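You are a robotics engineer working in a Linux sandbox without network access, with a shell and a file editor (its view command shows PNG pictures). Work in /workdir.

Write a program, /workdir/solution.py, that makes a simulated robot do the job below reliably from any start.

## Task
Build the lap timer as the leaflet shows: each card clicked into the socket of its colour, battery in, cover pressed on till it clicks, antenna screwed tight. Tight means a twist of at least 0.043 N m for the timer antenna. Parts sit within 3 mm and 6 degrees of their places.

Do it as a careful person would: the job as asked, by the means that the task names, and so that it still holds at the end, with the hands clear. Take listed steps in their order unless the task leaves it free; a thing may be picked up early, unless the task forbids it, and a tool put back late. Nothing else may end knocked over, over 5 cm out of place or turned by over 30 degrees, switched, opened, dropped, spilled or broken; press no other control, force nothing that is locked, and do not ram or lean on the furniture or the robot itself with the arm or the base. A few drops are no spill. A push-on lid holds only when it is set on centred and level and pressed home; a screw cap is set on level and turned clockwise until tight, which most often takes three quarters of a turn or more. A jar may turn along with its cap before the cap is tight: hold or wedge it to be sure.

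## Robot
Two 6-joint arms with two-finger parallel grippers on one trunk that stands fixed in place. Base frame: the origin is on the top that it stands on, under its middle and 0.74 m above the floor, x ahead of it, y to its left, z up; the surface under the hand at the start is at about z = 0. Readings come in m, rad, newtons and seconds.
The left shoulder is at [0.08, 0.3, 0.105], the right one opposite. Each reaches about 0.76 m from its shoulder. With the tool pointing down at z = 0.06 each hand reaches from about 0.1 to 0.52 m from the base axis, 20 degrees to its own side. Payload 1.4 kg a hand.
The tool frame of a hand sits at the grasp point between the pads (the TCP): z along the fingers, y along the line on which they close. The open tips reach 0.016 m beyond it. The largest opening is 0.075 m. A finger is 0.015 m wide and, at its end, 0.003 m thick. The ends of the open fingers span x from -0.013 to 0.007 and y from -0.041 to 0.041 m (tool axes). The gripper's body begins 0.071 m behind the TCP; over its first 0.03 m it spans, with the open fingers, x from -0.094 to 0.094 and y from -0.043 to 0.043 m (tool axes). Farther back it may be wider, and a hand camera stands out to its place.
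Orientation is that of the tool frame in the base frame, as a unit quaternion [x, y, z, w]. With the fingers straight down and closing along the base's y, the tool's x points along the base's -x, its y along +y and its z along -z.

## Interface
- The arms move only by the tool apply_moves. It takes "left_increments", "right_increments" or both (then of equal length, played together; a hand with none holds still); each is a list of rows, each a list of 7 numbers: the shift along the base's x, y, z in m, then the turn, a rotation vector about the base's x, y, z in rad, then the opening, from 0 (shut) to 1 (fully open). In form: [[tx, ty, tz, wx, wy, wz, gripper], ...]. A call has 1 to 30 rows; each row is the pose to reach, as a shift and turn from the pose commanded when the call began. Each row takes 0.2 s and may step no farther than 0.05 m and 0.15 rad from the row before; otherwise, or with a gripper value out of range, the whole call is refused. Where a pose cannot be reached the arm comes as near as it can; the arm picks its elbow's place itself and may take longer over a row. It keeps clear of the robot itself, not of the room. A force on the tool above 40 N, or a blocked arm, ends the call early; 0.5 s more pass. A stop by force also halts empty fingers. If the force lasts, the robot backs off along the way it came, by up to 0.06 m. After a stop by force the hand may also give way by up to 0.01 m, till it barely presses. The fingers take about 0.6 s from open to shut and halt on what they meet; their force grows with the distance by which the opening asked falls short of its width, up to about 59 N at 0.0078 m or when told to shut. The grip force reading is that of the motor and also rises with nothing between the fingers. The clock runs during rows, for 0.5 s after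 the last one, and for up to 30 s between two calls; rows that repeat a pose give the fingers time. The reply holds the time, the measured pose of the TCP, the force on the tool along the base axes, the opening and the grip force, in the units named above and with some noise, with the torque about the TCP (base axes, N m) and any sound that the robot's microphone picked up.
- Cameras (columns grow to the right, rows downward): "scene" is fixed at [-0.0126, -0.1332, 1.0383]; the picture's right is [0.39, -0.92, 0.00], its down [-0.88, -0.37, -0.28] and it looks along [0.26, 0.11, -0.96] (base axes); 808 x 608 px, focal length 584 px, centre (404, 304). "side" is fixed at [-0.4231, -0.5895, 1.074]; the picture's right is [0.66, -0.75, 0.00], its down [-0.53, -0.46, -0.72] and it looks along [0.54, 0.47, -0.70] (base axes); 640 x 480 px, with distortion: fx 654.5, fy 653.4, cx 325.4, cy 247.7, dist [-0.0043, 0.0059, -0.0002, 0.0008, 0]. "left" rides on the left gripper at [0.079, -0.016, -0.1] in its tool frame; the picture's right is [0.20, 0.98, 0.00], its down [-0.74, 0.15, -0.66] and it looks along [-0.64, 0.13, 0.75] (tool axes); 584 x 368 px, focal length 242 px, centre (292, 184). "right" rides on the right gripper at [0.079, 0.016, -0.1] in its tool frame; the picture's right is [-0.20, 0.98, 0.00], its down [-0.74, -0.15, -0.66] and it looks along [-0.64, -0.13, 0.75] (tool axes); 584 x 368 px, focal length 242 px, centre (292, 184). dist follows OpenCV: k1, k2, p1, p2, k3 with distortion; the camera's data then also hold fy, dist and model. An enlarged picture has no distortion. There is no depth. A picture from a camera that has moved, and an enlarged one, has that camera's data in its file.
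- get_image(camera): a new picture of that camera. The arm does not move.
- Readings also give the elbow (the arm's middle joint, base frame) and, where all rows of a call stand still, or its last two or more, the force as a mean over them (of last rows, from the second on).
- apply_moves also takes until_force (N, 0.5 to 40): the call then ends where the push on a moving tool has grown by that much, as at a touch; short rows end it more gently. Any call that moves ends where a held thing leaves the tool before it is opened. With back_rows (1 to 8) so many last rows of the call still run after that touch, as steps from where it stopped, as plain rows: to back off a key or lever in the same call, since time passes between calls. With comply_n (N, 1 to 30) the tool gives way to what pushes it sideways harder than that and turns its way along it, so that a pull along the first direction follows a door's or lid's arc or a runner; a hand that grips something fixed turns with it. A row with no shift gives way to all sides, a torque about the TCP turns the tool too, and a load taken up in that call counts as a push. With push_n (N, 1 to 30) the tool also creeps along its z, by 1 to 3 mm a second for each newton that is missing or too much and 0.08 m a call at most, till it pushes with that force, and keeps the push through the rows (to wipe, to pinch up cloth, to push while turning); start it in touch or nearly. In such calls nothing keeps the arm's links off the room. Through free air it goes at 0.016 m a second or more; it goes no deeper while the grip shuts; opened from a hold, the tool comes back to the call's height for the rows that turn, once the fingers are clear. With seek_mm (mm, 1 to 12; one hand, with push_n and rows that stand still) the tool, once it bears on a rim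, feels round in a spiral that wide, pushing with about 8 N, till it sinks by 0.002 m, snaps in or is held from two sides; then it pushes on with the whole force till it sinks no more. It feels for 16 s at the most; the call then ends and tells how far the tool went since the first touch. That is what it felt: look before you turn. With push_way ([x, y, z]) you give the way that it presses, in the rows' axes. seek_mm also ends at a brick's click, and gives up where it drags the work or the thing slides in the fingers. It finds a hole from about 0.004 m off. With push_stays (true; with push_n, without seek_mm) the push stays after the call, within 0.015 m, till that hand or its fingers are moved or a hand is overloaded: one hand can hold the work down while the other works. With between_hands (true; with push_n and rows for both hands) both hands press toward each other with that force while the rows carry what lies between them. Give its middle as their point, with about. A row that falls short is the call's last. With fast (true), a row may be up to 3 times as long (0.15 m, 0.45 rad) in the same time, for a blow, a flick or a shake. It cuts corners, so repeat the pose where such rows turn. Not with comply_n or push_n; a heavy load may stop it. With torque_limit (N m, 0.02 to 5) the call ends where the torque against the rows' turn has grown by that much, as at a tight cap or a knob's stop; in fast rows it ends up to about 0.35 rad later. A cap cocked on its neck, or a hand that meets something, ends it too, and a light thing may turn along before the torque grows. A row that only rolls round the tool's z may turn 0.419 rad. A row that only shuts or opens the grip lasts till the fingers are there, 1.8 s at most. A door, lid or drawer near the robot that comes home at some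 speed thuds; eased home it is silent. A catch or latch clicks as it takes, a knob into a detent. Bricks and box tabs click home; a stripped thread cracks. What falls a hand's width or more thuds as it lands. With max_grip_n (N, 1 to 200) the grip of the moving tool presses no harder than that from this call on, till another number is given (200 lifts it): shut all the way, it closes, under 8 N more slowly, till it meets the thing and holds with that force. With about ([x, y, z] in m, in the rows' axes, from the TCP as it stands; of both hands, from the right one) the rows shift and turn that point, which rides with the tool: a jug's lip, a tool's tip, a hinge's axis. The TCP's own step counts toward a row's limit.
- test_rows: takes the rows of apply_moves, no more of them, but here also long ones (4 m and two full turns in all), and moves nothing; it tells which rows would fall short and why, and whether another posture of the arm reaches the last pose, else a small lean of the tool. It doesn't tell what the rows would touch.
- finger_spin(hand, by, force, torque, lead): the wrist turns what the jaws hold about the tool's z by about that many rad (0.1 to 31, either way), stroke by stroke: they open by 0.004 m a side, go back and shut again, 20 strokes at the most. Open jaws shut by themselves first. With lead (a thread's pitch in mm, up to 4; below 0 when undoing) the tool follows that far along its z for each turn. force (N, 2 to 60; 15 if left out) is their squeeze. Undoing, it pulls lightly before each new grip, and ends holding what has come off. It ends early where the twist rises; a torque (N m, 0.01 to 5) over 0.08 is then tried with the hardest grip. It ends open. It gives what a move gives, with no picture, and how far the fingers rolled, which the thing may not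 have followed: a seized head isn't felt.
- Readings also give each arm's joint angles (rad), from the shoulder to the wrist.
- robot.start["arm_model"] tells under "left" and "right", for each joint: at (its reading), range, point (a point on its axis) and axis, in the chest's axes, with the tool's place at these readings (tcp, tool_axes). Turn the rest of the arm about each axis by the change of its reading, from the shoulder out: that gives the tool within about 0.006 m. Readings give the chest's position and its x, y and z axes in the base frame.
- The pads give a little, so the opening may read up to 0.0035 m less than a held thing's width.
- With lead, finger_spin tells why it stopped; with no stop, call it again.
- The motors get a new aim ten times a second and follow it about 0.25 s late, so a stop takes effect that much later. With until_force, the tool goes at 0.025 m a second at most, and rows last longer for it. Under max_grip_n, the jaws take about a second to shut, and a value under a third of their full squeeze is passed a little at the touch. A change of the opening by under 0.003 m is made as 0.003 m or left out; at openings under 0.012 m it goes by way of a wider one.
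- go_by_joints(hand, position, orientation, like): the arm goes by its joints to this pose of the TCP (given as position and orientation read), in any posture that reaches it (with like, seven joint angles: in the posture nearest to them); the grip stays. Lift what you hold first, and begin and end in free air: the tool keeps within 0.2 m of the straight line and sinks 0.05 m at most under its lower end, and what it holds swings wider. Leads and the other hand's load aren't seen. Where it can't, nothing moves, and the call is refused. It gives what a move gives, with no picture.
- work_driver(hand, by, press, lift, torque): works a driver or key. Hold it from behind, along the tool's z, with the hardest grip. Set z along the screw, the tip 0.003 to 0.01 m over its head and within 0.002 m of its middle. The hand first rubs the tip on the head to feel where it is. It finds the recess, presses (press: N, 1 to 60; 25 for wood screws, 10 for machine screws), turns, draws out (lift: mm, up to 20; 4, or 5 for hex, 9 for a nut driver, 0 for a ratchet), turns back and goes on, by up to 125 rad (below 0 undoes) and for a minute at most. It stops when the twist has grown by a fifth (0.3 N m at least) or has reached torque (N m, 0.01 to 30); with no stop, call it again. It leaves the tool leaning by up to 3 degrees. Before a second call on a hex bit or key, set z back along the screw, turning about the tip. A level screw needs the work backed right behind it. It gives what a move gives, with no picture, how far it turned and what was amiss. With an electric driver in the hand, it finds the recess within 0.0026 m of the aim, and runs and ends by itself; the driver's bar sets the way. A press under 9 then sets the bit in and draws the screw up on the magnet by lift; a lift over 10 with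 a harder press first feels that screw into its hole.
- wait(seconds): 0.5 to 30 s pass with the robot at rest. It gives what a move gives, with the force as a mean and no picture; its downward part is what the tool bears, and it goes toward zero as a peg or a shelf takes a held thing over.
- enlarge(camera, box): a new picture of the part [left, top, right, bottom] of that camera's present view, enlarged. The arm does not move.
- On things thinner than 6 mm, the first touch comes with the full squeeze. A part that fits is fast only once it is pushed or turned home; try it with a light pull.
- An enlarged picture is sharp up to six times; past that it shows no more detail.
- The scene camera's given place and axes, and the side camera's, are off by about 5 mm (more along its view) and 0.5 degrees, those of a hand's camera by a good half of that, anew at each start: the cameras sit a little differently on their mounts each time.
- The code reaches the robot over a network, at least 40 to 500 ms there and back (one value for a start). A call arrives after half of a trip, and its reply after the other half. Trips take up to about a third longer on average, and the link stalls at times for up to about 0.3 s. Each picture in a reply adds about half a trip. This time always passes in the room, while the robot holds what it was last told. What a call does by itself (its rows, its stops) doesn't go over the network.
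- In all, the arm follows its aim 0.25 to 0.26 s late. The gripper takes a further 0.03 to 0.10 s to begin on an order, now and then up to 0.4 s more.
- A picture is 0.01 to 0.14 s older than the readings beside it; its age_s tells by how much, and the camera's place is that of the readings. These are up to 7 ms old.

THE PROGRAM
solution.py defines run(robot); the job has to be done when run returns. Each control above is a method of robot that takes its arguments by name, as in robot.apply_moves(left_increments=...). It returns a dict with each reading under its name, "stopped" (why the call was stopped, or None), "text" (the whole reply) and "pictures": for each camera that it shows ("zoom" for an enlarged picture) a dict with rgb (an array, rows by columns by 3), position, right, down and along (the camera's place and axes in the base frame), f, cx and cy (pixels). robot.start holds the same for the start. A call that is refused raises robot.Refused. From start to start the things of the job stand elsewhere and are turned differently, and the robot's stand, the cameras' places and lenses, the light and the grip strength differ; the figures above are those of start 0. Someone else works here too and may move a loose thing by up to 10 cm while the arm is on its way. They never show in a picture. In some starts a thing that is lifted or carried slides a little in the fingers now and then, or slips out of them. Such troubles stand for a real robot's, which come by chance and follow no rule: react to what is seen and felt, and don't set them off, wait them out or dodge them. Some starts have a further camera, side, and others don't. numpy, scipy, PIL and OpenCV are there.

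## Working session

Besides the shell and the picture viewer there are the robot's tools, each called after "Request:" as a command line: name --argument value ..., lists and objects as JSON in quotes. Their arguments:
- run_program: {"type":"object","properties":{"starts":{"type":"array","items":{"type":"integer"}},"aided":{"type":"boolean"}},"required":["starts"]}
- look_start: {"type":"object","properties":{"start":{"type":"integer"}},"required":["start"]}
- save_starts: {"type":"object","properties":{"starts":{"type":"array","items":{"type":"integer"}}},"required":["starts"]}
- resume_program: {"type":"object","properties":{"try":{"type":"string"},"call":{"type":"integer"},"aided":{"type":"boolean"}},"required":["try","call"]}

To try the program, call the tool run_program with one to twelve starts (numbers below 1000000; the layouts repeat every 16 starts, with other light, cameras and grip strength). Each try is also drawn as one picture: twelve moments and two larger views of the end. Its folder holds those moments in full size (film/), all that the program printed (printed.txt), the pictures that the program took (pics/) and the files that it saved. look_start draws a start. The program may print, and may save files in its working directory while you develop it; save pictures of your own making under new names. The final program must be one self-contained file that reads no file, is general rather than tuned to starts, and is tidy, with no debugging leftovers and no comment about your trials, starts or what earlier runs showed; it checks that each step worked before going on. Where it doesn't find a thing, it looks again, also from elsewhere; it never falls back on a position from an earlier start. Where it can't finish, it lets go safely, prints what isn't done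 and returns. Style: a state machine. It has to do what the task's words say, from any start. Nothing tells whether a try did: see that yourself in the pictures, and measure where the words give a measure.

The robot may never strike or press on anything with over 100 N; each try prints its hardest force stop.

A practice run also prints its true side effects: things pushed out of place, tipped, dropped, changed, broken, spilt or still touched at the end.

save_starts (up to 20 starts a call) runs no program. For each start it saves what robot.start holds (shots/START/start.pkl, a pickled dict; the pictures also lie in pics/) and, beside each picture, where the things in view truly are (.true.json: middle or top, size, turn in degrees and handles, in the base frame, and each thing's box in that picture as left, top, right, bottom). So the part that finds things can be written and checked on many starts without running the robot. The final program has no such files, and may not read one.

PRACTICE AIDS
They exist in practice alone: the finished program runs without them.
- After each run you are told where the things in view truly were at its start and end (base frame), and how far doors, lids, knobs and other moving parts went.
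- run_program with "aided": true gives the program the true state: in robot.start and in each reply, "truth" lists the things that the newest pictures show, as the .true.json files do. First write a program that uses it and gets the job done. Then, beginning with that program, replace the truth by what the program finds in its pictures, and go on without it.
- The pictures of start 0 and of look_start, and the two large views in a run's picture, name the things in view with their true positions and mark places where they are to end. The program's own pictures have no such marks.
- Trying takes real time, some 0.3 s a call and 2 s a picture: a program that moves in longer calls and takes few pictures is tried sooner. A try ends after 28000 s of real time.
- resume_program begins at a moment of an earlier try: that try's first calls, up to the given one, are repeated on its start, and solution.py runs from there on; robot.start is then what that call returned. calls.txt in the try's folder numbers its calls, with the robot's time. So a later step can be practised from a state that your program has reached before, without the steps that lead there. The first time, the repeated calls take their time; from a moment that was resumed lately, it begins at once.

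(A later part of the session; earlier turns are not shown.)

Request:
run_program --starts '[3,19,35,39,40,47,49,18,24,25,27,30]'

```text
start 3: the program ran to its end; ended at 1137 s after 1019 calls; force stops 0; side effects: none; picture: runs/027_start3/film.png
truly, at the start (base frame, m): timer battery middle [0.143, -0.039, 0.011], turned 80.0 degrees; red receiver card middle [0.354, 0.147, 0.006], turned 87.0 degrees; yellow receiver card middle [0.254, 0.461, 0.006], turned 6.0 degrees; green receiver card middle [0.344, 0.224, 0.012], turned 3.0 degrees; blue receiver card middle [0.044, 0.17, 0.006], turned 171.0 degrees; white controller card middle [0.381, 0.486, 0.006], turned 156.0 degrees; timer cover middle [0.322, 0.076, 0.019], turned -6.0 degrees; timer antenna middle [0.372, 0.397, 0.045], turned -89.0 degrees; card holder middle [0.374, 0.301, 0.007], turned -89.0 degrees; black thumb nut middle [0.275, -0.32, 0.11], turned -90.0 degrees; propeller guard middle [0.275, -0.238, 0.111], turned -90.0 degrees; spinner nut middle [0.275, -0.238, 0.086], turned -90.0 degrees; broken red propeller middle [0.284, -0.232, 0.071], turned -145.0 degrees; black thumb nut middle [0.275, -0.156, 0.11], turned -90.0 degrees; thrust rig leaflet middle [0.574, -0.37, 0.133], turned -90.0 degrees; lap timer leaflet middle [0.574, 0.2, 0.133], turned -90.0 degrees
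truly, at the end (base frame, m): timer battery middle [0.143, -0.039, 0.011], turned 80.0 degrees; red receiver card middle [0.245, 0.358, 0.032], turned -91.0 degrees; yellow receiver card middle [0.245, 0.332, 0.032], turned -90.0 degrees; green receiver card middle [0.245, 0.306, 0.032], turned 90.0 degrees; blue receiver card middle [0.044, 0.17, 0.006], turned 171.0 degrees; white controller card middle [0.381, 0.486, 0.006], turned 156.0 degrees; timer cover middle [0.322, 0.076, 0.019], turned -6.0 degrees; timer antenna middle [0.372, 0.397, 0.045], turned -89.0 degrees; black thumb nut middle [0.275, -0.32, 0.11], turned -90.0 degrees; green test propeller middle [0.222, -0.545, 0.023], turned -90.0 degrees; propeller peg middle [0.222, -0.545, 0.013], turned -90.0 degrees; propeller guard middle [0.275, -0.238, 0.111], turned -90.0 degrees; spinner nut middle [0.275, -0.238, 0.086], turned -90.0 degrees; broken red propeller middle [0.284, -0.232, 0.071], turned -145.0 degrees; scrap tray middle [0.34, -0.56, 0.015], turned -90.0 degrees; card holder middle [0.374, 0.301, 0.007], turned -89.0 degrees
NO SIDE
Trying again, as no hand can get at the blue card.
Trying again, as no hand can get at the blue card.
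Trying again, as no hand can get at the blue card.
Trying again, as no hand can get at the blue card.
Trying again, as no hand can get at the blue card.
Trying again, as no hand can get at the blue card.
Trying again, as no hand can get at the blue card.
Trying again, as no hand can get at the blue card.
Trying again, as no hand can get at the blue card.
Trying again, as no hand can get at the blue card.
Not fitted: blue card, white card, battery, cover, antenna.

start 19: the program ran to its end; ended at 959 s after 1067 calls; force stops 0; side effects: none; picture: runs/027_start19/film.png
truly, at the start (base frame, m): timer battery middle [0.143, -0.039, 0.011], turned 80.0 degrees; red receiver card middle [0.354, 0.147, 0.006], turned 87.0 degrees; yellow receiver card middle [0.254, 0.461, 0.006], turned 6.0 degrees; green receiver card middle [0.344, 0.224, 0.012], turned 3.0 degrees; blue receiver card middle [0.044, 0.17, 0.006], turned 171.0 degrees; white controller card middle [0.381, 0.486, 0.006], turned 156.0 degrees; timer cover middle [0.322, 0.076, 0.019], turned -6.0 degrees; timer antenna middle [0.372, 0.397, 0.045], turned -89.0 degrees; card holder middle [0.374, 0.301, 0.007], turned -89.0 degrees; black thumb nut middle [0.275, -0.32, 0.11], turned -90.0 degrees; propeller guard middle [0.275, -0.238, 0.111], turned -90.0 degrees; black thumb nut middle [0.275, -0.156, 0.11], turned -90.0 degrees; thrust rig leaflet middle [0.574, -0.37, 0.133], turned -90.0 degrees; lap timer leaflet middle [0.574, 0.2, 0.133], turned -90.0 degrees; scrap tray middle [0.34, -0.56, 0.015], turned -90.0 degrees; green test propeller middle [0.222, -0.545, 0.023], turned -90.0 degrees
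truly, at the end (base frame, m): timer battery middle [0.143, -0.039, 0.011], turned 80.0 degrees; red receiver card middle [0.245, 0.358, 0.032], turned -90.0 degrees; yellow receiver card middle [0.245, 0.332, 0.032], turned -91.0 degrees; green receiver card middle [0.245, 0.306, 0.032], turned 90.0 degrees; blue receiver card middle [0.044, 0.17, 0.006], turned 171.0 degrees; white controller card middle [0.381, 0.486, 0.006], turned 156.0 degrees; timer cover middle [0.322, 0.076, 0.019], turned -6.0 degrees; timer antenna middle [0.372, 0.397, 0.045], turned -89.0 degrees; black thumb nut middle [0.275, -0.32, 0.11], turned -90.0 degrees; green test propeller middle [0.222, -0.545, 0.023], turned -90.0 degrees; propeller peg middle [0.222, -0.545, 0.013], turned -90.0 degrees; propeller guard middle [0.275, -0.238, 0.111], turned -90.0 degrees; scrap tray middle [0.34, -0.56, 0.015], turned -90.0 degrees; card holder middle [0.374, 0.301, 0.007], turned -89.0 degrees; black thumb nut middle [0.275, -0.156, 0.11], turned -90.0 degrees; thrust rig leaflet middle [0.574, -0.37, 0.133], turned -90.0 degrees
NO SIDE
Trying again, as no hand can get at the blue card.
Trying again, as no hand can get at the blue card.
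Trying again, as no hand can get at the blue card.
Trying again, as no hand can get at the blue card.
Trying again, as no hand can get at the blue card.
Trying again, as no hand can get at the blue card.
Trying again, as no hand can get at the blue card.
Trying again, as no hand can get at the blue card.
Trying again, as no hand can get at the blue card.
Trying again, as no hand can get at the blue card.
Not fitted: blue card, white card, battery, cover, antenna.

start 35: the program ran to its end; ended at 983 s after 1039 calls; force stops 0; side effects: none; picture: runs/027_start35/film.png
truly, at the start (base frame, m): timer battery middle [0.143, -0.039, 0.011], turned 80.0 degrees; red receiver card middle [0.354, 0.147, 0.006], turned 87.0 degrees; yellow receiver card middle [0.254, 0.461, 0.006], turned 6.0 degrees; green receiver card middle [0.344, 0.224, 0.012], turned 3.0 degrees; blue receiver card middle [0.044, 0.17, 0.006], turned 171.0 degrees; white controller card middle [0.381, 0.486, 0.006], turned 156.0 degrees; timer cover middle [0.322, 0.076, 0.019], turned -6.0 degrees; timer antenna middle [0.372, 0.397, 0.045], turned -89.0 degrees; card holder middle [0.374, 0.301, 0.007], turned -89.0 degrees; black thumb nut middle [0.275, -0.32, 0.11], turned -90.0 degrees; propeller guard middle [0.275, -0.238, 0.111], turned -90.0 degrees; spinner nut middle [0.275, -0.238, 0.086], turned -90.0 degrees; broken red propeller middle [0.284, -0.232, 0.071], turned -145.0 degrees; black thumb nut middle [0.275, -0.156, 0.11], turned -90.0 degrees; thrust rig leaflet middle [0.574, -0.37, 0.133], turned -90.0 degrees; lap timer leaflet middle [0.574, 0.2, 0.133], turned -90.0 degrees
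truly, at the end (base frame, m): timer battery middle [0.143, -0.039, 0.011], turned 80.0 degrees; red receiver card middle [0.245, 0.358, 0.032], turned -90.0 degrees; yellow receiver card middle [0.245, 0.332, 0.032], turned 90.0 degrees; green receiver card middle [0.245, 0.306, 0.032], turned 90.0 degrees; blue receiver card middle [0.044, 0.17, 0.006], turned 171.0 degrees; white controller card middle [0.381, 0.486, 0.006], turned 156.0 degrees; timer cover middle [0.322, 0.076, 0.019], turned -6.0 degrees; timer antenna middle [0.381, 0.371, 0.039], turned -102.0 degrees; black thumb nut middle [0.275, -0.32, 0.11], turned -90.0 degrees; green test propeller middle [0.222, -0.545, 0.023], turned -90.0 degrees; propeller peg middle [0.222, -0.545, 0.013], turned -90.0 degrees; propeller guard middle [0.275, -0.238, 0.111], turned -90.0 degrees; spinner nut middle [0.275, -0.238, 0.086], turned -90.0 degrees; broken red propeller middle [0.284, -0.232, 0.071], turned -145.0 degrees; scrap tray middle [0.34, -0.56, 0.015], turned -90.0 degrees; card holder middle [0.374, 0.301, 0.007], turned -89.0 degrees
NO SIDE
Trying again, as the yellow card slipped from the left hand.
Trying again, as no hand can get at the blue card.
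Trying again, as no hand can get at the blue card.
Trying again, as no hand can get at the blue card.
Trying again, as no hand can get at the blue card.
Trying again, as no hand can get at the blue card.
Trying again, as no hand can get at the blue card.
Trying again, as no hand can get at the blue card.
Trying again, as no hand can get at the blue card.
Trying again, as no hand can get at the blue card.
Trying again, as no hand can get at the blue card.
Not fitted: blue card, white card, battery, cover, antenna.

start 39: the program ran to its end; ended at 1162 s after 537 calls; force stops 0; side effects: none; picture: runs/027_start39/film.png
truly, at the start (base frame, m): timer battery middle [0.114, 0.003, 0.011], turned 45.0 degrees; red receiver card middle [0.271, -0.011, 0.006], turned -53.0 degrees; yellow receiver card middle [0.427, 0.144, 0.006], turned -67.0 degrees; green receiver card middle [0.191, 0.308, 0.008], turned 169.0 degrees; blue receiver card middle [0.398, -0.007, 0.006], turned -65.0 degrees; white controller card middle [0.394, 0.057, 0.006], turned 178.0 degrees; timer cover middle [0.238, 0.095, 0.019], turned -7.0 degrees; timer antenna middle [0.344, 0.393, 0.045], turned -72.0 degrees; card holder middle [0.374, 0.301, 0.007], turned -72.0 degrees; black thumb nut middle [0.275, -0.32, 0.11], turned -90.0 degrees; propeller guard middle [0.275, -0.238, 0.111], turned -90.0 degrees; black thumb nut middle [0.275, -0.156, 0.11], turned -90.0 degrees; thrust rig leaflet middle [0.574, -0.37, 0.133], turned -90.0 degrees; lap timer leaflet middle [0.572, 0.158, 0.133], turned -93.0 degrees; scrap tray middle [0.34, -0.56, 0.015], turned -90.0 degrees
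truly, at the end (base frame, m): timer battery middle [0.245, 0.216, 0.024], turned -90.0 degrees; red receiver card middle [0.245, 0.358, 0.032], turned -90.0 degrees; yellow receiver card middle [0.245, 0.332, 0.032], turned -90.0 degrees; green receiver card middle [0.245, 0.306, 0.032], turned -90.0 degrees; blue receiver card middle [0.245, 0.28, 0.032], turned -89.0 degrees; white controller card middle [0.245, 0.254, 0.032], turned -90.0 degrees; timer cover middle [0.245, 0.282, 0.037], turned -90.0 degrees; timer antenna middle [0.245, 0.401, 0.063], turned -119.0 degrees; black thumb nut middle [0.275, -0.32, 0.11], turned -90.0 degrees; green test propeller middle [0.222, -0.545, 0.023], turned -90.0 degrees; propeller guard middle [0.275, -0.238, 0.111], turned -90.0 degrees; scrap tray middle [0.34, -0.56, 0.015], turned -90.0 degrees; card holder middle [0.374, 0.301, 0.007], turned -72.0 degrees; black thumb nut middle [0.275, -0.156, 0.11], turned -90.0 degrees; thrust rig leaflet middle [0.574, -0.37, 0.133], turned -90.0 degrees
NO SIDE
The lap timer is built.

start 40: the program ran to its end; ended at 1300 s after 580 calls; force stops 0; side effects: none; picture: runs/027_start40/film.png
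truly, at the start (base frame, m): timer battery middle [0.156, 0.087, 0.011], turned 167.0 degrees; red receiver card middle [0.323, 0.359, 0.006], turned -75.0 degrees; yellow receiver card middle [0.271, -0.044, 0.006], turned 145.0 degrees; green receiver card middle [0.413, 0.009, 0.006], turned -85.0 degrees; blue receiver card middle [0.442, 0.205, 0.006], turned -18.0 degrees; white controller card middle [0.342, -0.047, 0.006], turned -16.0 degrees; timer cover middle [0.414, -0.177, 0.019], turned -177.0 degrees; timer antenna middle [0.379, 0.275, 0.045], turned -91.0 degrees; black thumb nut middle [0.275, -0.256, 0.11], turned -90.0 degrees; propeller guard middle [0.275, -0.338, 0.111], turned -90.0 degrees; spinner nut middle [0.275, -0.338, 0.086], turned -90.0 degrees; broken red propeller middle [0.284, -0.332, 0.071], turned -145.0 degrees; card holder middle [0.377, 0.179, 0.007], turned -91.0 degrees; black thumb nut middle [0.275, -0.42, 0.11], turned -90.0 degrees; thrust rig leaflet middle [0.574, -0.47, 0.133], turned -90.0 degrees; lap timer leaflet middle [0.574, 0.1, 0.133], turned -90.0 degrees
truly, at the end (base frame, m): timer battery middle [0.245, 0.116, 0.024], turned 89.0 degrees; red receiver card middle [0.245, 0.258, 0.032], turned -90.0 degrees; yellow receiver card middle [0.245, 0.232, 0.032], turned -90.0 degrees; green receiver card middle [0.245, 0.206, 0.032], turned -90.0 degrees; blue receiver card middle [0.245, 0.18, 0.032], turned -91.0 degrees; white controller card middle [0.245, 0.154, 0.032], turned -90.0 degrees; timer cover middle [0.245, 0.182, 0.037], turned 90.0 degrees; timer antenna middle [0.245, 0.301, 0.063], turned 177.0 degrees; black thumb nut middle [0.275, -0.42, 0.11], turned -90.0 degrees; propeller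 guard middle [0.275, -0.338, 0.111], turned -90.0 degrees; spinner nut middle [0.275, -0.338, 0.086], turned -90.0 degrees; broken red propeller middle [0.284, -0.332, 0.071], turned -145.0 degrees; black thumb nut middle [0.275, -0.256, 0.11], turned -90.0 degrees; green test propeller middle [0.222, -0.645, 0.023], turned -90.0 degrees; propeller peg middle [0.222, -0.645, 0.013], turned -90.0 degrees; scrap tray middle [0.34, -0.66, 0.015], turned -90.0 degrees
NO SIDE
Trying again, as the battery could not be tucked in.
The lap timer is built.

start 47: the program ran to its end; ended at 1239 s after 558 calls; force stops 0; side effects: none; picture: runs/027_start47/film.png
truly, at the start (base frame, m): timer battery middle [0.354, 0.024, 0.011], turned -36.0 degrees; red receiver card middle [0.428, 0.123, 0.006], turned 94.0 degrees; yellow receiver card middle [0.438, 0.206, 0.006], turned 116.0 degrees; green receiver card middle [0.151, 0.193, 0.006], turned -155.0 degrees; blue receiver card middle [0.353, 0.442, 0.006], turned -144.0 degrees; white controller card middle [0.273, 0.11, 0.006], turned -72.0 degrees; timer cover middle [0.128, -0.006, 0.019], turned 85.0 degrees; timer antenna middle [0.336, 0.362, 0.045], turned -94.0 degrees; black thumb nut middle [0.275, -0.32, 0.11], turned -90.0 degrees; card holder middle [0.33, 0.266, 0.007], turned -94.0 degrees; propeller guard middle [0.275, -0.238, 0.111], turned -90.0 degrees; spinner nut middle [0.275, -0.238, 0.086], turned -90.0 degrees; broken red propeller middle [0.284, -0.232, 0.071], turned -145.0 degrees; black thumb nut middle [0.275, -0.156, 0.11], turned -90.0 degrees; thrust rig leaflet middle [0.574, -0.37, 0.133], turned -90.0 degrees; lap timer leaflet middle [0.584,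 0.167, 0.133], turned -90.0 degrees
truly, at the end (base frame, m): timer battery middle [0.245, 0.216, 0.024], turned -90.0 degrees; red receiver card middle [0.245, 0.358, 0.032], turned -90.0 degrees; yellow receiver card middle [0.245, 0.332, 0.032], turned -90.0 degrees; green receiver card middle [0.245, 0.306, 0.032], turned -90.0 degrees; blue receiver card middle [0.245, 0.28, 0.032], turned -90.0 degrees; white controller card middle [0.245, 0.254, 0.032], turned -90.0 degrees; timer cover middle [0.245, 0.282, 0.037], turned 90.0 degrees; timer antenna middle [0.245, 0.401, 0.063], turned 178.0 degrees; black thumb nut middle [0.275, -0.32, 0.11], turned -90.0 degrees; green test propeller middle [0.222, -0.545, 0.023], turned -90.0 degrees; propeller guard middle [0.275, -0.238, 0.111], turned -90.0 degrees; propeller peg middle [0.222, -0.545, 0.013], turned -90.0 degrees; spinner nut middle [0.275, -0.238, 0.086], turned -90.0 degrees; broken red propeller middle [0.284, -0.232, 0.071], turned -145.0 degrees; scrap tray middle [0.34, -0.56, 0.015], turned -90.0 degrees; black thumb nut middle [0.275, -0.156, 0.11], turned -90.0 degrees
Trying again, as the battery could not be tucked in.
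The lap timer is built.

start 49: the program ran to its end; ended at 1102 s after 528 calls; force stops 0; side effects: none; picture: runs/027_start49/film.png
truly, at the start (base frame, m): timer battery middle [0.118, -0.034, 0.011], turned -147.0 degrees; red receiver card middle [0.261, -0.032, 0.006], turned -121.0 degrees; yellow receiver card middle [0.261, 0.324, 0.006], turned -47.0 degrees; green receiver card middle [0.392, -0.07, 0.006], turned 77.0 degrees; blue receiver card middle [0.244, -0.094, 0.006], turned 176.0 degrees; white controller card middle [0.247, 0.063, 0.009], turned 0.0 degrees; timer cover middle [0.355, -0.215, 0.019], turned 78.0 degrees; timer antenna middle [0.325, 0.235, 0.045], turned -94.0 degrees; black thumb nut middle [0.225, -0.306, 0.11], turned -90.0 degrees; propeller guard middle [0.225, -0.388, 0.111], turned -90.0 degrees; broken red propeller middle [0.234, -0.382, 0.071], turned -145.0 degrees; spinner nut middle [0.225, -0.388, 0.086], turned -90.0 degrees; card holder middle [0.319, 0.139, 0.007], turned -94.0 degrees; black thumb nut middle [0.225, -0.47, 0.11], turned -90.0 degrees; thrust rig leaflet middle [0.524, -0.52, 0.133], turned -90.0 degrees; lap timer leaflet middle [0.524, 0.05, 0.133], turned -90.0 degrees
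truly, at the end (base frame, m): timer battery middle [0.195, 0.065, 0.024], turned 89.0 degrees; red receiver card middle [0.195, 0.208, 0.032], turned -90.0 degrees; yellow receiver card middle [0.195, 0.182, 0.032], turned -90.0 degrees; green receiver card middle [0.195, 0.156, 0.032], turned -90.0 degrees; blue receiver card middle [0.195, 0.13, 0.032], turned -90.0 degrees; white controller card middle [0.195, 0.104, 0.032], turned -90.0 degrees; timer cover middle [0.195, 0.132, 0.037], turned -90.0 degrees; timer antenna middle [0.195, 0.251, 0.063], turned -164.0 degrees; black thumb nut middle [0.225, -0.47, 0.11], turned -90.0 degrees; propeller guard middle [0.225, -0.388, 0.111], turned -90.0 degrees; spinner nut middle [0.225, -0.388, 0.086], turned -90.0 degrees; broken red propeller middle [0.234, -0.382, 0.071], turned -145.0 degrees; black thumb nut middle [0.225, -0.306, 0.11], turned -90.0 degrees; green test propeller middle [0.172, -0.695, 0.023], turned -90.0 degrees; propeller peg middle [0.172, -0.695, 0.013], turned -90.0 degrees; thrust rig leaflet middle [0.524, -0.52, 0.133], turned -90.0 degrees
The lap timer is built.

start 18: the program ran to its end; ended at 1380 s after 631 calls; force stops 0; side effects: none; picture: runs/027_start18/film.png
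truly, at the start (base frame, m): timer battery middle [0.294, 0.026, 0.011], turned 1.0 degrees; red receiver card middle [0.132, -0.012, 0.006], turned 40.0 degrees; yellow receiver card middle [0.24, 0.145, 0.01], turned 0.0 degrees; green receiver card middle [0.268, 0.457, 0.006], turned -44.0 degrees; blue receiver card middle [0.255, 0.203, 0.008], turned -22.0 degrees; white controller card middle [0.377, 0.343, 0.006], turned -65.0 degrees; timer cover middle [0.097, -0.131, 0.019], turned -13.0 degrees; timer antenna middle [0.312, 0.332, 0.045], turned -90.0 degrees; card holder middle [0.312, 0.236, 0.007], turned -90.0 degrees; propeller guard middle [0.225, -0.288, 0.11], turned -90.0 degrees; spinner nut middle [0.225, -0.288, 0.086], turned -90.0 degrees; broken red propeller middle [0.234, -0.282, 0.071], turned -145.0 degrees; thrust rig leaflet middle [0.524, -0.42, 0.133], turned -90.0 degrees; lap timer leaflet middle [0.521, 0.157, 0.133], turned -90.0 degrees; black thumb nut middle [0.225, -0.37, 0.11], turned -90.0 degrees; black thumb nut middle [0.225, -0.206, 0.11], turned -90.0 degrees
truly, at the end (base frame, m): timer battery middle [0.195, 0.166, 0.024], turned -91.0 degrees; red receiver card middle [0.195, 0.308, 0.032], turned -91.0 degrees; yellow receiver card middle [0.195, 0.282, 0.032], turned -90.0 degrees; green receiver card middle [0.195, 0.256, 0.032], turned -90.0 degrees; blue receiver card middle [0.195, 0.231, 0.032], turned -90.0 degrees; white controller card middle [0.195, 0.204, 0.032], turned -91.0 degrees; timer cover middle [0.195, 0.232, 0.037], turned 90.0 degrees; timer antenna middle [0.195, 0.351, 0.063], turned -117.0 degrees; black thumb nut middle [0.225, -0.37, 0.11], turned -90.0 degrees; propeller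 guard middle [0.225, -0.288, 0.11], turned -90.0 degrees; spinner nut middle [0.225, -0.288, 0.086], turned -90.0 degrees; broken red propeller middle [0.234, -0.282, 0.071], turned -145.0 degrees; green test propeller middle [0.172, -0.595, 0.023], turned -90.0 degrees; propeller peg middle [0.172, -0.595, 0.013], turned -90.0 degrees; black thumb nut middle [0.225, -0.206, 0.11], turned -90.0 degrees; scrap tray middle [0.29, -0.61, 0.015], turned -90.0 degrees
NO SIDE
Trying again, as the red card did not go home.
Trying again, as the red card did not go home.
Trying again, as the white card slipped from the left hand.
The lap timer is built.

start 24: the program ran to its end; ended at 1035 s after 517 calls; force stops 0; side effects: none; picture: runs/027_start24/film.png
truly, at the start (base frame, m): timer battery middle [0.156, 0.087, 0.011], turned 167.0 degrees; red receiver card middle [0.323, 0.359, 0.006], turned -75.0 degrees; yellow receiver card middle [0.271, -0.044, 0.006], turned 145.0 degrees; green receiver card middle [0.413, 0.009, 0.006], turned -85.0 degrees; blue receiver card middle [0.442, 0.205, 0.006], turned -18.0 degrees; white controller card middle [0.342, -0.047, 0.006], turned -16.0 degrees; timer cover middle [0.414, -0.177, 0.019], turned -177.0 degrees; timer antenna middle [0.379, 0.275, 0.045], turned -91.0 degrees; black thumb nut middle [0.275, -0.256, 0.11], turned -90.0 degrees; propeller guard middle [0.275, -0.338, 0.111], turned -90.0 degrees; spinner nut middle [0.275, -0.338, 0.086], turned -90.0 degrees; broken red propeller middle [0.284, -0.332, 0.071], turned -145.0 degrees; card holder middle [0.377, 0.179, 0.007], turned -91.0 degrees; black thumb nut middle [0.275, -0.42, 0.11], turned -90.0 degrees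; thrust rig leaflet middle [0.574, -0.47, 0.133], turned -90.0 degrees; lap timer leaflet middle [0.574, 0.1, 0.133], turned -90.0 degrees
truly, at the end (base frame, m): timer battery middle [0.245, 0.116, 0.024], turned 89.0 degrees; red receiver card middle [0.245, 0.258, 0.032], turned -90.0 degrees; yellow receiver card middle [0.245, 0.232, 0.032], turned -90.0 degrees; green receiver card middle [0.245, 0.206, 0.032], turned -90.0 degrees; blue receiver card middle [0.245, 0.18, 0.032], turned -90.0 degrees; white controller card middle [0.245, 0.154, 0.032], turned -90.0 degrees; timer cover middle [0.245, 0.182, 0.037], turned 90.0 degrees; timer antenna middle [0.245, 0.301, 0.063], turned -159.0 degrees; black thumb nut middle [0.275, -0.42, 0.11], turned -90.0 degrees; propeller guard middle [0.275, -0.338, 0.111], turned -90.0 degrees; spinner nut middle [0.275, -0.338, 0.086], turned -90.0 degrees; broken red propeller middle [0.284, -0.332, 0.071], turned -145.0 degrees; black thumb nut middle [0.275, -0.256, 0.11], turned -90.0 degrees; green test propeller middle [0.222, -0.645, 0.023], turned -90.0 degrees; propeller peg middle [0.222, -0.645, 0.013], turned -90.0 degrees; scrap tray middle [0.34, -0.66, 0.015], turned -90.0 degrees
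NO SIDE
The lap timer is built.

start 25: the program ran to its end; ended at 1315 s after 561 calls; force stops 0; side effects: none; picture: runs/027_start25/film.png
truly, at the start (base frame, m): timer battery middle [0.309, -0.232, 0.011], turned 170.0 degrees; red receiver card middle [0.374, 0.144, 0.006], turned -20.0 degrees; yellow receiver card middle [0.259, -0.075, 0.006], turned 114.0 degrees; green receiver card middle [0.334, -0.093, 0.006], turned -4.0 degrees; blue receiver card middle [0.315, 0.011, 0.006], turned 159.0 degrees; white controller card middle [0.178, 0.004, 0.01], turned -90.0 degrees; timer cover middle [0.298, -0.158, 0.019], turned 0.0 degrees; timer antenna middle [0.303, 0.261, 0.045], turned -89.0 degrees; black thumb nut middle [0.225, -0.306, 0.11], turned -90.0 degrees; propeller guard middle [0.225, -0.388, 0.111], turned -90.0 degrees; broken red propeller middle [0.234, -0.382, 0.071], turned -145.0 degrees; card holder middle [0.305, 0.165, 0.007], turned -89.0 degrees; thrust rig leaflet middle [0.524, -0.52, 0.133], turned -90.0 degrees; lap timer leaflet middle [0.53, 0.057, 0.133], turned -90.0 degrees; scrap tray middle [0.29, -0.71, 0.015], turned -90.0 degrees
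truly, at the end (base frame, m): timer battery middle [0.195, 0.065, 0.024], turned 89.0 degrees; red receiver card middle [0.195, 0.208, 0.032], turned -90.0 degrees; yellow receiver card middle [0.195, 0.182, 0.032], turned -91.0 degrees; green receiver card middle [0.195, 0.156, 0.032], turned -90.0 degrees; blue receiver card middle [0.195, 0.13, 0.032], turned -90.0 degrees; white controller card middle [0.195, 0.104, 0.032], turned -91.0 degrees; timer cover middle [0.195, 0.132, 0.037], turned 90.0 degrees; timer antenna middle [0.195, 0.251, 0.063], turned -78.0 degrees; black thumb nut middle [0.225, -0.47, 0.11], turned -90.0 degrees; propeller guard middle [0.225, -0.388, 0.111], turned -90.0 degrees; spinner nut middle [0.225, -0.388, 0.086], turned -90.0 degrees; broken red propeller middle [0.234, -0.382, 0.071], turned -145.0 degrees; black thumb nut middle [0.225, -0.306, 0.11], turned -90.0 degrees; green test propeller middle [0.172, -0.695, 0.023], turned -90.0 degrees; propeller peg middle [0.172, -0.695, 0.013], turned -90.0 degrees; scrap tray middle [0.29, -0.71, 0.015], turned -90.0 degrees
Trying again, as the battery slipped from the right hand.
Trying again, as the battery stands on the rim of its bay.
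The lap timer is built.

start 27: the program ran to its end; ended at 1136 s after 563 calls; force stops 0; side effects: none; picture: runs/027_start27/film.png
truly, at the start (base frame, m): timer battery middle [0.136, -0.029, 0.011], turned -123.0 degrees; red receiver card middle [0.299, 0.337, 0.006], turned 173.0 degrees; yellow receiver card middle [0.391, 0.299, 0.006], turned 81.0 degrees; green receiver card middle [0.323, -0.066, 0.006], turned -90.0 degrees; blue receiver card middle [0.259, 0.275, 0.006], turned -109.0 degrees; white controller card middle [0.393, 0.023, 0.006], turned -3.0 degrees; timer cover middle [0.161, -0.133, 0.019], turned -18.0 degrees; timer antenna middle [0.312, 0.232, 0.045], turned -90.0 degrees; black thumb nut middle [0.225, -0.306, 0.11], turned -90.0 degrees; propeller guard middle [0.225, -0.388, 0.111], turned -90.0 degrees; broken red propeller middle [0.234, -0.382, 0.071], turned -145.0 degrees; spinner nut middle [0.225, -0.388, 0.086], turned -90.0 degrees; card holder middle [0.312, 0.136, 0.007], turned -90.0 degrees; black thumb nut middle [0.225, -0.47, 0.11], turned -90.0 degrees; thrust rig leaflet middle [0.524, -0.52, 0.133], turned -90.0 degrees; lap timer leaflet middle [0.524, 0.05, 0.133], turned -90.0 degrees
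truly, at the end (base frame, m): timer battery middle [0.196, 0.066, 0.024], turned -90.0 degrees; red receiver card middle [0.195, 0.208, 0.032], turned -91.0 degrees; yellow receiver card middle [0.195, 0.182, 0.032], turned -90.0 degrees; green receiver card middle [0.195, 0.156, 0.032], turned -90.0 degrees; blue receiver card middle [0.195, 0.13, 0.032], turned -90.0 degrees; white controller card middle [0.195, 0.104, 0.032], turned -90.0 degrees; timer cover middle [0.195, 0.132, 0.037], turned -90.0 degrees; timer antenna middle [0.195, 0.251, 0.063], turned -98.0 degrees; black thumb nut middle [0.225, -0.47, 0.11], turned -90.0 degrees; propeller guard middle [0.225, -0.388, 0.111], turned -90.0 degrees; spinner nut middle [0.225, -0.388, 0.086], turned -90.0 degrees; broken red propeller middle [0.234, -0.382, 0.071], turned -145.0 degrees; black thumb nut middle [0.225, -0.306, 0.11], turned -90.0 degrees; green test propeller middle [0.172, -0.695, 0.023], turned -90.0 degrees; propeller peg middle [0.172, -0.695, 0.013], turned -90.0 degrees; thrust rig leaflet middle [0.524, -0.52, 0.133], turned -90.0 degrees
NO SIDE
Trying again, as the left hand missed the blue card.
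The lap timer is built.

start 30: the program ran to its end; ended at 1103 s after 592 calls; force stops 0; side effects: none; picture: runs/027_start30/film.png
truly, at the start (base frame, m): timer battery middle [0.374, 0.066, 0.011], turned 164.0 degrees; red receiver card middle [0.268, 0.412, 0.006], turned 55.0 degrees; yellow receiver card middle [0.384, 0.18, 0.008], turned -174.0 degrees; green receiver card middle [0.447, 0.035, 0.006], turned -28.0 degrees; blue receiver card middle [0.328, 0.459, 0.006], turned -73.0 degrees; white controller card middle [0.28, 0.025, 0.006], turned -13.0 degrees; timer cover middle [0.47, -0.157, 0.019], turned -94.0 degrees; timer antenna middle [0.442, 0.332, 0.045], turned -96.0 degrees; propeller guard middle [0.325, -0.288, 0.111], turned -90.0 degrees; spinner nut middle [0.325, -0.288, 0.086], turned -90.0 degrees; broken red propeller middle [0.334, -0.282, 0.071], turned -145.0 degrees; black thumb nut middle [0.325, -0.37, 0.11], turned -90.0 degrees; black thumb nut middle [0.325, -0.206, 0.11], turned -90.0 degrees; card holder middle [0.432, 0.237, 0.007], turned -96.0 degrees; thrust rig leaflet middle [0.624, -0.42, 0.133], turned -90.0 degrees; lap timer leaflet middle [0.634, 0.15, 0.133], turned -91.0 degrees
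truly, at the end (base frame, m): timer battery middle [0.295, 0.166, 0.024], turned 90.0 degrees; red receiver card middle [0.295, 0.308, 0.032], turned -90.0 degrees; yellow receiver card middle [0.295, 0.282, 0.032], turned -90.0 degrees; green receiver card middle [0.295, 0.255, 0.032], turned -91.0 degrees; blue receiver card middle [0.295, 0.23, 0.032], turned -90.0 degrees; white controller card middle [0.295, 0.204, 0.032], turned -90.0 degrees; timer cover middle [0.295, 0.232, 0.037], turned 90.0 degrees; timer antenna middle [0.295, 0.351, 0.063], turned 19.0 degrees; black thumb nut middle [0.325, -0.37, 0.11], turned -90.0 degrees; propeller guard middle [0.325, -0.288, 0.111], turned -90.0 degrees; spinner nut middle [0.325, -0.288, 0.086], turned -90.0 degrees; broken red propeller middle [0.334, -0.282, 0.071], turned -145.0 degrees; green test propeller middle [0.272, -0.595, 0.023], turned -90.0 degrees; propeller peg middle [0.272, -0.595, 0.013], turned -90.0 degrees; black thumb nut middle [0.325, -0.206, 0.11], turned -90.0 degrees; scrap tray middle [0.39, -0.61, 0.015], turned -90.0 degrees
The lap timer is built.
```

```bash
cd /workdir; for s in 3 19 35; do echo == $s; grep -n "blue" runs/027_start$s/log.txt | head -12 | cut -c1-260; grep -n "rig \|offsets" runs/027_start$s/log.txt | cut -c1-700; done; sed -n 300,312p runs/027_start3/calls.txt | cut -c1-200; ls runs/027_start3/state* | tail -22 | tr '\n' ' '
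```

```text
== 3
11:      fit#8 [12] blue card q 0.84 n 114 moved [-1.4 -1.6 -8.8  0.4  0.3  5.8] at [ 39.3 169.8  -3.3] 3.8s
25:  rig 0.46 things [('stand', [0, 0, 0, 0]), ('fence', None), ('thrust rig', [276, -237, 100, 0]), ('timer', [246, 292, 2, -90]), ('holder', [375, 302, 0, 91]), ('red card', [355, 144, 6, 87]), ('yellow card', [250, 461, 6, 6]), ('green card', [345, 221, 8, 
178:APPROACH blue card call=290 t=569 real=907
180:      fit#90 [97] blue card q 0.81 n 127 moved [-0.5  0.2  0.5 -0.3  1.   5.7] at [ 39.8 169.3   6. ] 2.7s
181:  !! Trouble('no hand can get at the blue card')
182:RECOVER blue card call=333 t=585 real=982
183:FIND blue card call=333 t=585 real=982
184:      fit#91 [99] blue card q 0.84 n 114 moved [-1.4 -1.6 -8.9  0.4  0.4  5.8] at [ 39.2 169.8  -3.4] 3.6s
185:APPROACH blue card call=337 t=614 real=998
187:      fit#92 [100] blue card q 0.82 n 128 moved [ 0.2  0.4  0.6 -0.1  1.1  5.6] at [ 39.5 169.4   6.1] 5.0s
188:  !! Trouble('no hand can get at the blue card')
189:RECOVER blue card call=408 t=644 real=1111
25:  rig 0.46 things [('stand', [0, 0, 0, 0]), ('fence', None), ('thrust rig', [276, -237, 100, 0]), ('timer', [246, 292, 2, -90]), ('holder', [375, 302, 0, 91]), ('red card', [355, 144, 6, 87]), ('yellow card', [250, 461, 6, 6]), ('green card', [345, 221, 8, 92]), ('blue card', [41, 171, 5, -9]), ('white card', [379, 488, 6, -24]), ('battery', [144, -39, 11, 80]), ('cover', [323, 76, 18, 174]), ('antenna', None), ('leaflet', [482, 200, 0, 1]), ('leaflet', [482, -370, 0, -1])]
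43:  offsets [(array([-0.2,  0.1, -0.8, -0.4, -0.8,  3.5]), array([-3.7,  3.1, -6. ,  0.2, -0.5,  0.1])), (array([-0.2,  1. ,  0.1, -0.6,  0.8, -1.1]), array([-5.8,  1.9,  1.3, -0.3, -0.4, -0.1]))] timer [245.8 291.8   2.   -0.   -0.  -90. ]
== 19
13:      fit#10 [14] blue card q 0.96 n 131 moved [-1.2  0.8 -4.4 -1.1  0.3  5.6] at [ 31.1 178.1   1.1] 0.0s
18:  rig 0.07 things [('stand', [0, 0, 0, 0]), ('fence', [0, -4, 0, 0]), ('thrust rig', None), ('timer', [238, 296, 2, -90]), ('holder', [367, 305, 0, 91]), ('red card', [346, 147, 5, 87]), ('yellow card', [244, 465, 6, 6]), ('green card', [337, 224, 11, 93]),
38:  rig 0.24 things [('stand', [-10, 10, 0, 0]), ('fence', None), ('thrust rig', [258, -238, 100, 0]), ('timer', [238, 296, 2, -90]), ('holder', [367, 305, 0, 91]), ('red card', [346, 147, 5, 87]), ('yellow card', [244, 465, 6, 6]), ('green card', [337, 224, 
170:APPROACH blue card call=279 t=502 real=807
172:      fit#83 [92] blue card q 0.85 n 133 moved [-0.6 -0.  -0.1  0.1  1.2  5.3] at [ 31.7 175.6   5.4] 0.1s
173:  !! Trouble('no hand can get at the blue card')
174:RECOVER blue card call=326 t=518 real=877
175:FIND blue card call=326 t=518 real=877
176:      fit#84 [94] blue card q 0.96 n 131 moved [-1.2  0.8 -4.4 -1.1  0.4  5.7] at [ 31.1 178.1   1.1] 0.2s
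177:APPROACH blue card call=330 t=543 real=887
179:      fit#85 [95] blue card q 1.00 n 156 moved [-0.3 -0.2  0.5 -0.4  1.4  5.3] at [ 31.9 175.4   6. ] 0.1s
180:  !! Trouble('no hand can get at the blue card')
18:  rig 0.07 things [('stand', [0, 0, 0, 0]), ('fence', [0, -4, 0, 0]), ('thrust rig', None), ('timer', [238, 296, 2, -90]), ('holder', [367, 305, 0, 91]), ('red card', [346, 147, 5, 87]), ('yellow card', [244, 465, 6, 6]), ('green card', [337, 224, 11, 93]), ('blue card', [32, 177, 6, -9]), ('white card', [372, 491, 5, -24]), ('battery', [134, -34, 11, 80]), ('cover', [314, 80, 18, 174]), ('antenna', [366, 403, 41, 0]), ('leaflet', [476, 210, 0, -1])]
36:  offsets [(array([ 0.4,  0.2, -0.3, -0.7, -0.8,  3.8]), array([-9.5, 10. , -5.1,  0.1, -0.8,  0.1])), (array([-0.6,  1. ,  0.3, -0.7,  0.7, -1.2]), array([-16.2,   8.4,   1.2,  -0.2,  -0.4,  -0.3]))] timer [237.9 296.    2.   -0.    0.  -90.2]
38:  rig 0.24 things [('stand', [-10, 10, 0, 0]), ('fence', None), ('thrust rig', [258, -238, 100, 0]), ('timer', [238, 296, 2, -90]), ('holder', [367, 305, 0, 91]), ('red card', [346, 147, 5, 87]), ('yellow card', [244, 465, 6, 6]), ('green card', [337, 224, 11, 93]), ('blue card', [32, 177, 6, -9]), ('white card', [372, 491, 5, -24]), ('battery', [134, -34, 11, 80]), ('cover', [314, 80, 18, 174]), ('antenna', [366, 403, 41, 0]), ('leaflet', [476, 210, 0, -1]), ('leaflet', [458, -380, 0, 1])]
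== 35
15:      fit#12 [16] blue card q 0.99 n 155 moved [-1.5 -0.3 -9.1 -0.2  3.1  5.4] at [ 35.5 177.1  -3.6] 0.3s
30:  rig 0.45 things [('stand', [0, 0, 0, 0]), ('fence', None), ('thrust rig', [266, -232, 100, 0]), ('timer', [242, 296, 2, -91]), ('holder', [371, 305, 0, 90]), ('red card', [350, 148, 6, 87]), ('yellow card', [249, 465, 5, 5]), ('green card', [341, 225, 9, 
201:APPROACH blue card call=308 t=533 real=914
203:      fit#105 [113] blue card q 0.83 n 129 moved [ 0.2 -0.2  0.5  0.8  0.2  5.2] at [ 35.8 177.    6. ] 5.3s
204:  !! Trouble('no hand can get at the blue card')
205:RECOVER blue card call=352 t=551 real=1001
206:FIND blue card call=352 t=551 real=1001
207:      fit#106 [115] blue card q 0.96 n 150 moved [-1.2 -1.3 -9.5 -0.6  2.5  5.2] at [ 35.5 177.1  -4. ] 0.1s
208:APPROACH blue card call=356 t=576 real=1010
210:      fit#107 [116] blue card q 1.00 n 156 moved [-0.   0.2  0.9 -1.8  1.4  5.2] at [ 35.8 176.4   6.4] 0.1s
211:  !! Trouble('no hand can get at the blue card')
212:RECOVER blue card call=425 t=600 real=1114
30:  rig 0.45 things [('stand', [0, 0, 0, 0]), ('fence', None), ('thrust rig', [266, -232, 100, 0]), ('timer', [242, 296, 2, -91]), ('holder', [371, 305, 0, 90]), ('red card', [350, 148, 6, 87]), ('yellow card', [249, 465, 5, 5]), ('green card', [341, 225, 9, 92]), ('blue card', [37, 177, 6, -10]), ('white card', [377, 492, 6, -24]), ('battery', [138, -33, 13, 80]), ('cover', [318, 80, 18, 174]), ('antenna', None), ('leaflet', [470, -370, 0, 1]), ('leaflet', [476, 200, 0, -1])]
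48:  offsets [(array([ 0.5,  0.2, -0.4, -0.7, -0.7,  3.6]), array([-6.2,  9.5, -4.8,  0.1, -0.8,  0.1])), (array([-0.2,  0.9,  0.6, -1.2,  0.9, -0.6]), array([-9.6,  6.1,  2.4, -0.4, -0.7, -0.2]))] timer [242.4 296.3   2.    0.    0.  -90.5]
300 595.4 s test_rows
301 595.7 s test_rows
302 596.1 s test_rows
303 596.4 s test_rows
304 596.7 s test_rows
305 597.0 s test_rows
306 597.3 s test_rows
307 597.6 s test_rows
308 598.0 s test_rows
309 598.3 s test_rows
310 598.6 s test_rows
311 598.9 s test_rows
312 599.2 s test_rows
runs/027_start3/state0486APPROACH.pkl runs/027_start3/state0557FIND.pkl runs/027_start3/state0557RECOVER.pkl runs/027_start3/state0561APPROACH.pkl runs/027_start3/state0640FIND.pkl runs/027_start3/state0640RECOVER.pkl runs/027_start3/state0644APPROACH.pkl runs/027_start3/state0715FIND.pkl runs/027_start3/state0715RECOVER.pkl runs/027_start3/state0719APPROACH.pkl runs/027_start3/state0790FIND.pkl runs/027_start3/state0790RECOVER.pkl runs/027_start3/state0794APPROACH.pkl runs/027_start3/state0866FIND.pkl runs/027_start3/state0866RECOVER.pkl runs/027_start3/state0870APPROACH.pkl runs/027_start3/state0941FIND.pkl runs/027_start3/state0941RECOVER.pkl runs/027_start3/state0945APPROACH.pkl runs/027_start3/state1015FIND.pkl runs/027_start3/state1015RECOVER.pkl runs/027_start3/state1019FINISH.pkl 
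```

```bash
cd /workdir; for s in 40 47 25; do echo == $s; awk '/^APPROACH battery/{p=1} /^CHOOSE battery/{p=0} p' runs/027_start$s/log.txt | grep -v "timer q\|grip plan" | cut -c1-220; done
```

```text
== 40
APPROACH battery call=396 t=814 real=1128
      fit#112 [124] battery q 0.80 n 120 moved [ 0.2 -0.4 -1.7  0.4  0.3  2.5] at [147.  100.2   9.3] 0.6s
      fit#113 [124] battery q 0.80 n 120 moved [-0.3  2.  -1.7  0.4  0.3  0.6] at [147.  100.2   9.3] 0.9s
GRASP battery call=400 t=820 real=1137
    grip left 0 -> 0.0233 30.3
      fit#114 [125] battery q 0.98 n 82 moved [-0.8  0.1 -0.1  0.2  0.3 -0.2] at [148.2 102.8  48.8] 0.1s
ALIGN battery call=408 t=835 real=1147
      fit#115 [126] battery q 0.77 n 65 moved [ 0.3  0.   0.2  0.1 -0.   0. ] at [235.7 133.4  70.6] 1.1s
      fit#118 [127, 128] battery q 0.80 n 111 moved [ 0.3  0.   0.3  0.2 -0.2 -0. ] at [234.5 134.1  39.9] 0.2s
      fit#121 [129, 130] battery q 0.78 n 105 moved [ 0.1 -0.   0.1 -0.1 -0.2  0. ] at [234.6 132.7  37.1] 0.3s
PRESS battery call=426 t=864 real=1183
    note left 873.5 ['left hand out of reach, approached as far as the arm can: row 16 (row 16: the arm would meet the other arm; short by 0.004 m and 0.0 rad)'] None
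  !! Trouble('the battery could not be tucked in')
RECOVER battery call=431 t=874 real=1190
ALIGN battery call=432 t=875 real=1191
      fit#122 [131] battery q 0.77 n 65 moved [-0.5 -0.1 -0.5  0.   0.7 -0. ] at [234.7 133.2  67.2] 1.2s
      fit#125 [132, 133] battery q 0.72 n 106 moved [ 0.4 -0.2  0.6 -0.2 -0.8  0.9] at [234.9 133.4  40.2] 0.4s
PRESS battery call=444 t=900 real=1221
   tucked [-1.2  0.6  2.7 -0.6 -0.3 -0. ] [-1.2, 0.8, -1.3]
   down [-1.1  0.3 -0.3  0.   0.3  0.1] [-0.1, -0.9, 4.2]
   pushed 0 {} [-1.2 -0.  -1.1  0.   0.1  0.1] [0.6, -2.8, 12.4]
   eased [-0.8  0.  -0.1 -0.1  0.  -0. ] [-0.5, -0.3, 0.8]
    grip left 0.032 -> 0.0322 0.0
   opened [-1.   0.1 -0.1 -0.1  0.  -0. ] [0.4, 0.3, -0.7]
CHECK battery call=453 t=923 real=1242
      fit#128 [134, 135] battery q 0.75 n 168 moved [ 0.4  0.1 -0.4  0.5  0.9 -0.8] at [235.3 131.7  23.6] 0.3s
   check 0.7466666666666667 [ 0.4  0.1 -0.4  0.5  0.9 -0.8]
== 47
APPROACH battery call=409 t=810 real=1159
      fit#115 [126] battery q 0.85 n 128 moved [ 2.9  0.6  1.4  0.7 -0.1 -5.5] at [355.   28.   12.4] 2.4s
GRASP battery call=413 t=816 real=1168
    grip left 0 -> 0.0236 31.7
      fit#116 [127] battery q 0.96 n 78 moved [-1.1 -0.3  4.   0.1  0.  -0.3] at [358.2  29.3  56.8] 0.1s
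ALIGN battery call=419 t=827 real=1175
      fit#117 [128] battery q 0.76 n 62 moved [ 0.7  0.2  0.9 -0.2 -0.9  0.1] at [244.8 219.4  71.5] 0.7s
      fit#120 [129, 130] battery q 0.84 n 117 moved [ 0.5 -0.1  0.2  0.6  1.3  0.6] at [241.8 221.8  37.9] 0.4s
      fit#123 [131, 132] battery q 0.84 n 114 moved [-0.1 -0.  -0.1  0.1 -0.1 -0. ] at [244.4 221.2  36.9] 0.2s
PRESS battery call=432 t=854 real=1220
    note left 864.4 ['left hand out of reach, approached as far as the arm can: row 23 (row 23: the arm would meet the other arm; short by 0.003 m and 0.0 rad)'] None
  !! Trouble('the battery could not be tucked in')
RECOVER battery call=437 t=864 real=1228
ALIGN battery call=438 t=866 real=1230
      fit#124 [133] battery q 0.77 n 63 moved [-0.5  0.1 -0.4 -0.1 -0.5 -0.5] at [242.4 220.5  70.1] 0.3s
      fit#127 [134, 135] battery q 0.67 n 86 moved [ 0.4  0.1  0.3  0.3 -0.  -0.1] at [242.7 221.2  39. ] 4.3s
PRESS battery call=452 t=896 real=1281
   tucked [ 0.2 -2.   0.7  0.2 -0.9 -0.1] [0.8, 0.5, 0.0]
   down [ 0.6 -0.5  0.3 -0.3 -0.  -0.2] [0.1, -0.6, -0.6]
   pushed 0 {} [ 1.2 -1.4 -0.6 -0.7 -0.1  0.1] [-0.3, -2.0, 12.4]
   eased [ 1.9 -1.7  0.1 -0.8 -0.3  0. ] [0.3, -0.8, 0.8]
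    grip left 0.032 -> 0.0325 0.1
   opened [ 1.9 -1.8  0.1 -0.8 -0.3  0. ] [-0.4, 0.0, -0.1]
CHECK battery call=462 t=920 real=1304
      fit#130 [136, 137] battery q 0.77 n 160 moved [ 0.7  0.2 -0.4  0.   0.   0.2] at [245.2 222.1  23.6] 0.3s
   check 0.7692307692307693 [ 0.7  0.2 -0.4  0.   0.   0.2]
== 25
APPROACH battery call=347 t=607 real=1034
      fit#122 [119] battery q 0.80 n 120 moved [ 0.3 -0.6 -1.5  0.6 -0.5  3.9] at [ 305.8 -249.5    9.5] 0.8s
      fit#123 [119] battery q 0.79 n 118 moved [ 1.2  2.  -1.2  2.  -0.6 -1.2] at [ 305.6 -249.4    9.8] 0.6s
GRASP battery call=351 t=611 real=1042
    grip right 0 -> 0.0231 31.2
    note right 623.2 ['stopped in row 5 (right hand): the held thing left the tool; the commanded pose is now the measured one'] stopped in row 5 (right hand): the held thing left the tool; the commanded pose is now the 
  !! Trouble('the battery slipped from the right hand')
RECOVER battery call=358 t=623 real=1050
    grip right 0.016 -> 0.0161 0.0
FIND battery call=359 t=624 real=1051
      fit#124 [121] battery q 0.76 n 120 moved [ 2.2 -1.2 -7.1 -0.1 -0.5 -4.2] at [ 313.4 -248.7    3.9] 5.0s
      fit#125 [121] battery q 0.72 n 113 moved [ 0.4 -1.6 -5.9 -4.5 -0.3 -4.7] at [ 312.9 -249.1    5.1] 2.8s
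      fit#126 [121] battery q 0.49 n 78 moved [-0.4 -2.5  0.2 -1.4 -4.2  0. ] at [ 310.4 -248.6    9.5] 6.2s
      fit#127 [121] battery q 0.71 n 107 moved [ 1.3  2.8  5.  -4.5 -2.7  4.4] at [ 312.5 -249.1    6. ] 3.6s
      fit#128 [121] battery q 0.44 n 68 moved [ 0.4  1.3  2.5  6.4 -3.9  5.9] at [ 310.  -247.5   22.6] 2.4s
      fit#129 [121] battery q 0.68 n 108 moved [ 2.5 -1.  -5.6 -4.4 -0.5 -0.6] at [ 312.8 -249.     5.4] 3.7s
APPROACH battery call=363 t=628 real=1084
      fit#130 [122] battery q 0.79 n 116 moved [-0.3  0.4 -1.7  0.1  0.3 -4.5] at [ 310.  -251.2    9.3] 1.4s
      fit#131 [122] battery q 0.79 n 116 moved [-0.1 -3.4 -1.7  0.   0.3 -0.3] at [ 310.  -251.2    9.3] 1.3s
      fit#132 [122] battery q 0.53 n 84 moved [-4.3 -6.4 -0.3 -4.2 -1.2 -1. ] at [ 312.2 -251.9    5.6] 1.2s
      fit#133 [122] battery q 0.77 n 96 moved [-0.5  0.8  1.5 -0.1 -0.9  4.6] at [ 309.9 -251.2    9.5] 0.5s
      fit#134 [122] battery q 0.60 n 71 moved [-2.7  0.2 -1.6  4.8  0.9 -1.3] at [ 296.3 -248.9   25.7] 1.5s
      fit#135 [122] battery q 0.79 n 116 moved [ 0. -0. -0.  0. -0.  0.] at [ 310.1 -251.2    9.2] 2.3s
GRASP battery call=367 t=642 real=1106
    grip right 0 -> 0.0231 32.1
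      fit#136 [123] battery q 0.98 n 88 moved [-0.5  0.2  0.6  0.2  1.1  0.3] at [ 309.3 -247.9   50.3] 0.0s
LAY_DOWN battery call=376 t=661 real=1117
      fit#137 [124] battery q 0.93 n 84 moved [ 0.   0.  -0.  -0.  -0.1 -0. ] at [263.  -89.7  50.3] 0.1s
    grip right 0.038 -> 0.0383 0.1
APPROACH battery call=384 t=674 real=1135
      fit#138 [125] battery q 0.79 n 118 moved [-2.   0.2  0.3 -0.9 -0.2 -1.7] at [263.8 -84.9  11.3] 2.3s
      fit#139 [125] battery q 0.79 n 117 moved [-1.7  1.3  0.3 -0.9 -0.2  0.9] at [263.8 -84.9  11.3] 2.5s
GRASP battery call=389 t=681 real=1149
    grip left 0 -> 0.0231 31.7
      fit#140 [126] battery q 0.95 n 81 moved [ 0.7  0.1 -0.3  0.7 -0.1  0.4] at [267.3 -85.8  46.3] 0.1s
ALIGN battery call=397 t=694 real=1158
      fit#141 [127] battery q 0.80 n 69 moved [-0.7 -0.3  0.9 -0.9  0.7 -0.5] at [194.   48.5  68.7] 2.7s
      fit#144 [128, 129] battery q 0.63 n 104 moved [-0.5  0.2  0.6  0.1  0.5  0.8] at [192.9  50.6  39.2] 3.3s
PRESS battery call=410 t=713 real=1189
   tucked [ 0.7 -0.6  8.4 -1.   0.5  0.2] [0.3, -1.0, 7.0]
   down [ 0.5 -0.6  7.8  0.1 -0.2  0.3] [0.4, -2.0, 9.7]
  !! Trouble('the battery stands on the rim of its bay')
RECOVER battery call=417 t=730 real=1202
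ALIGN battery call=418 t=731 real=1204
      fit#145 [130] battery q 0.77 n 66 moved [ 0.5 -0.2 -0.5 -0.3 -0.4 -0.8] at [193.8  46.7  57.9] 0.7s
      fit#148 [131, 132] battery q 0.70 n 101 moved [-0.5  0.1  0.6 -0.   0.   0.8] at [194.7  48.1  38.8] 0.3s
PRESS battery call=431 t=743 real=1219
   tucked [-0.4 -0.2  0.4  0.7  1.2  0.4] [0.6, -1.2, 0.0]
   down [-1.   0.7  0.6 -0.1  0.1  0.1] [1.0, -2.0, 0.5]
   pushed 0 {} [-0.8  0.5 -0.8  0.1 -0.2  0.1] [1.7, -2.8, 11.3]
   eased [-1.6  0.7  0.2  0.3 -0.2  0. ] [-0.5, 0.6, 0.2]
    grip left 0.032 -> 0.0321 0.1
   opened [-1.6  0.6  0.2  0.3 -0.2  0. ] [-0.4, 0.0, 1.0]
CHECK battery call=444 t=768 real=1242
      fit#151 [133, 134] battery q 0.76 n 162 moved [ 0.  -0.1 -0.5 -0.5 -1.  -1.2] at [194.3  50.2  23.5] 0.2s
   check 0.7605633802816901 [ 0.  -0.1 -0.5 -0.5 -1.  -1.2]
```

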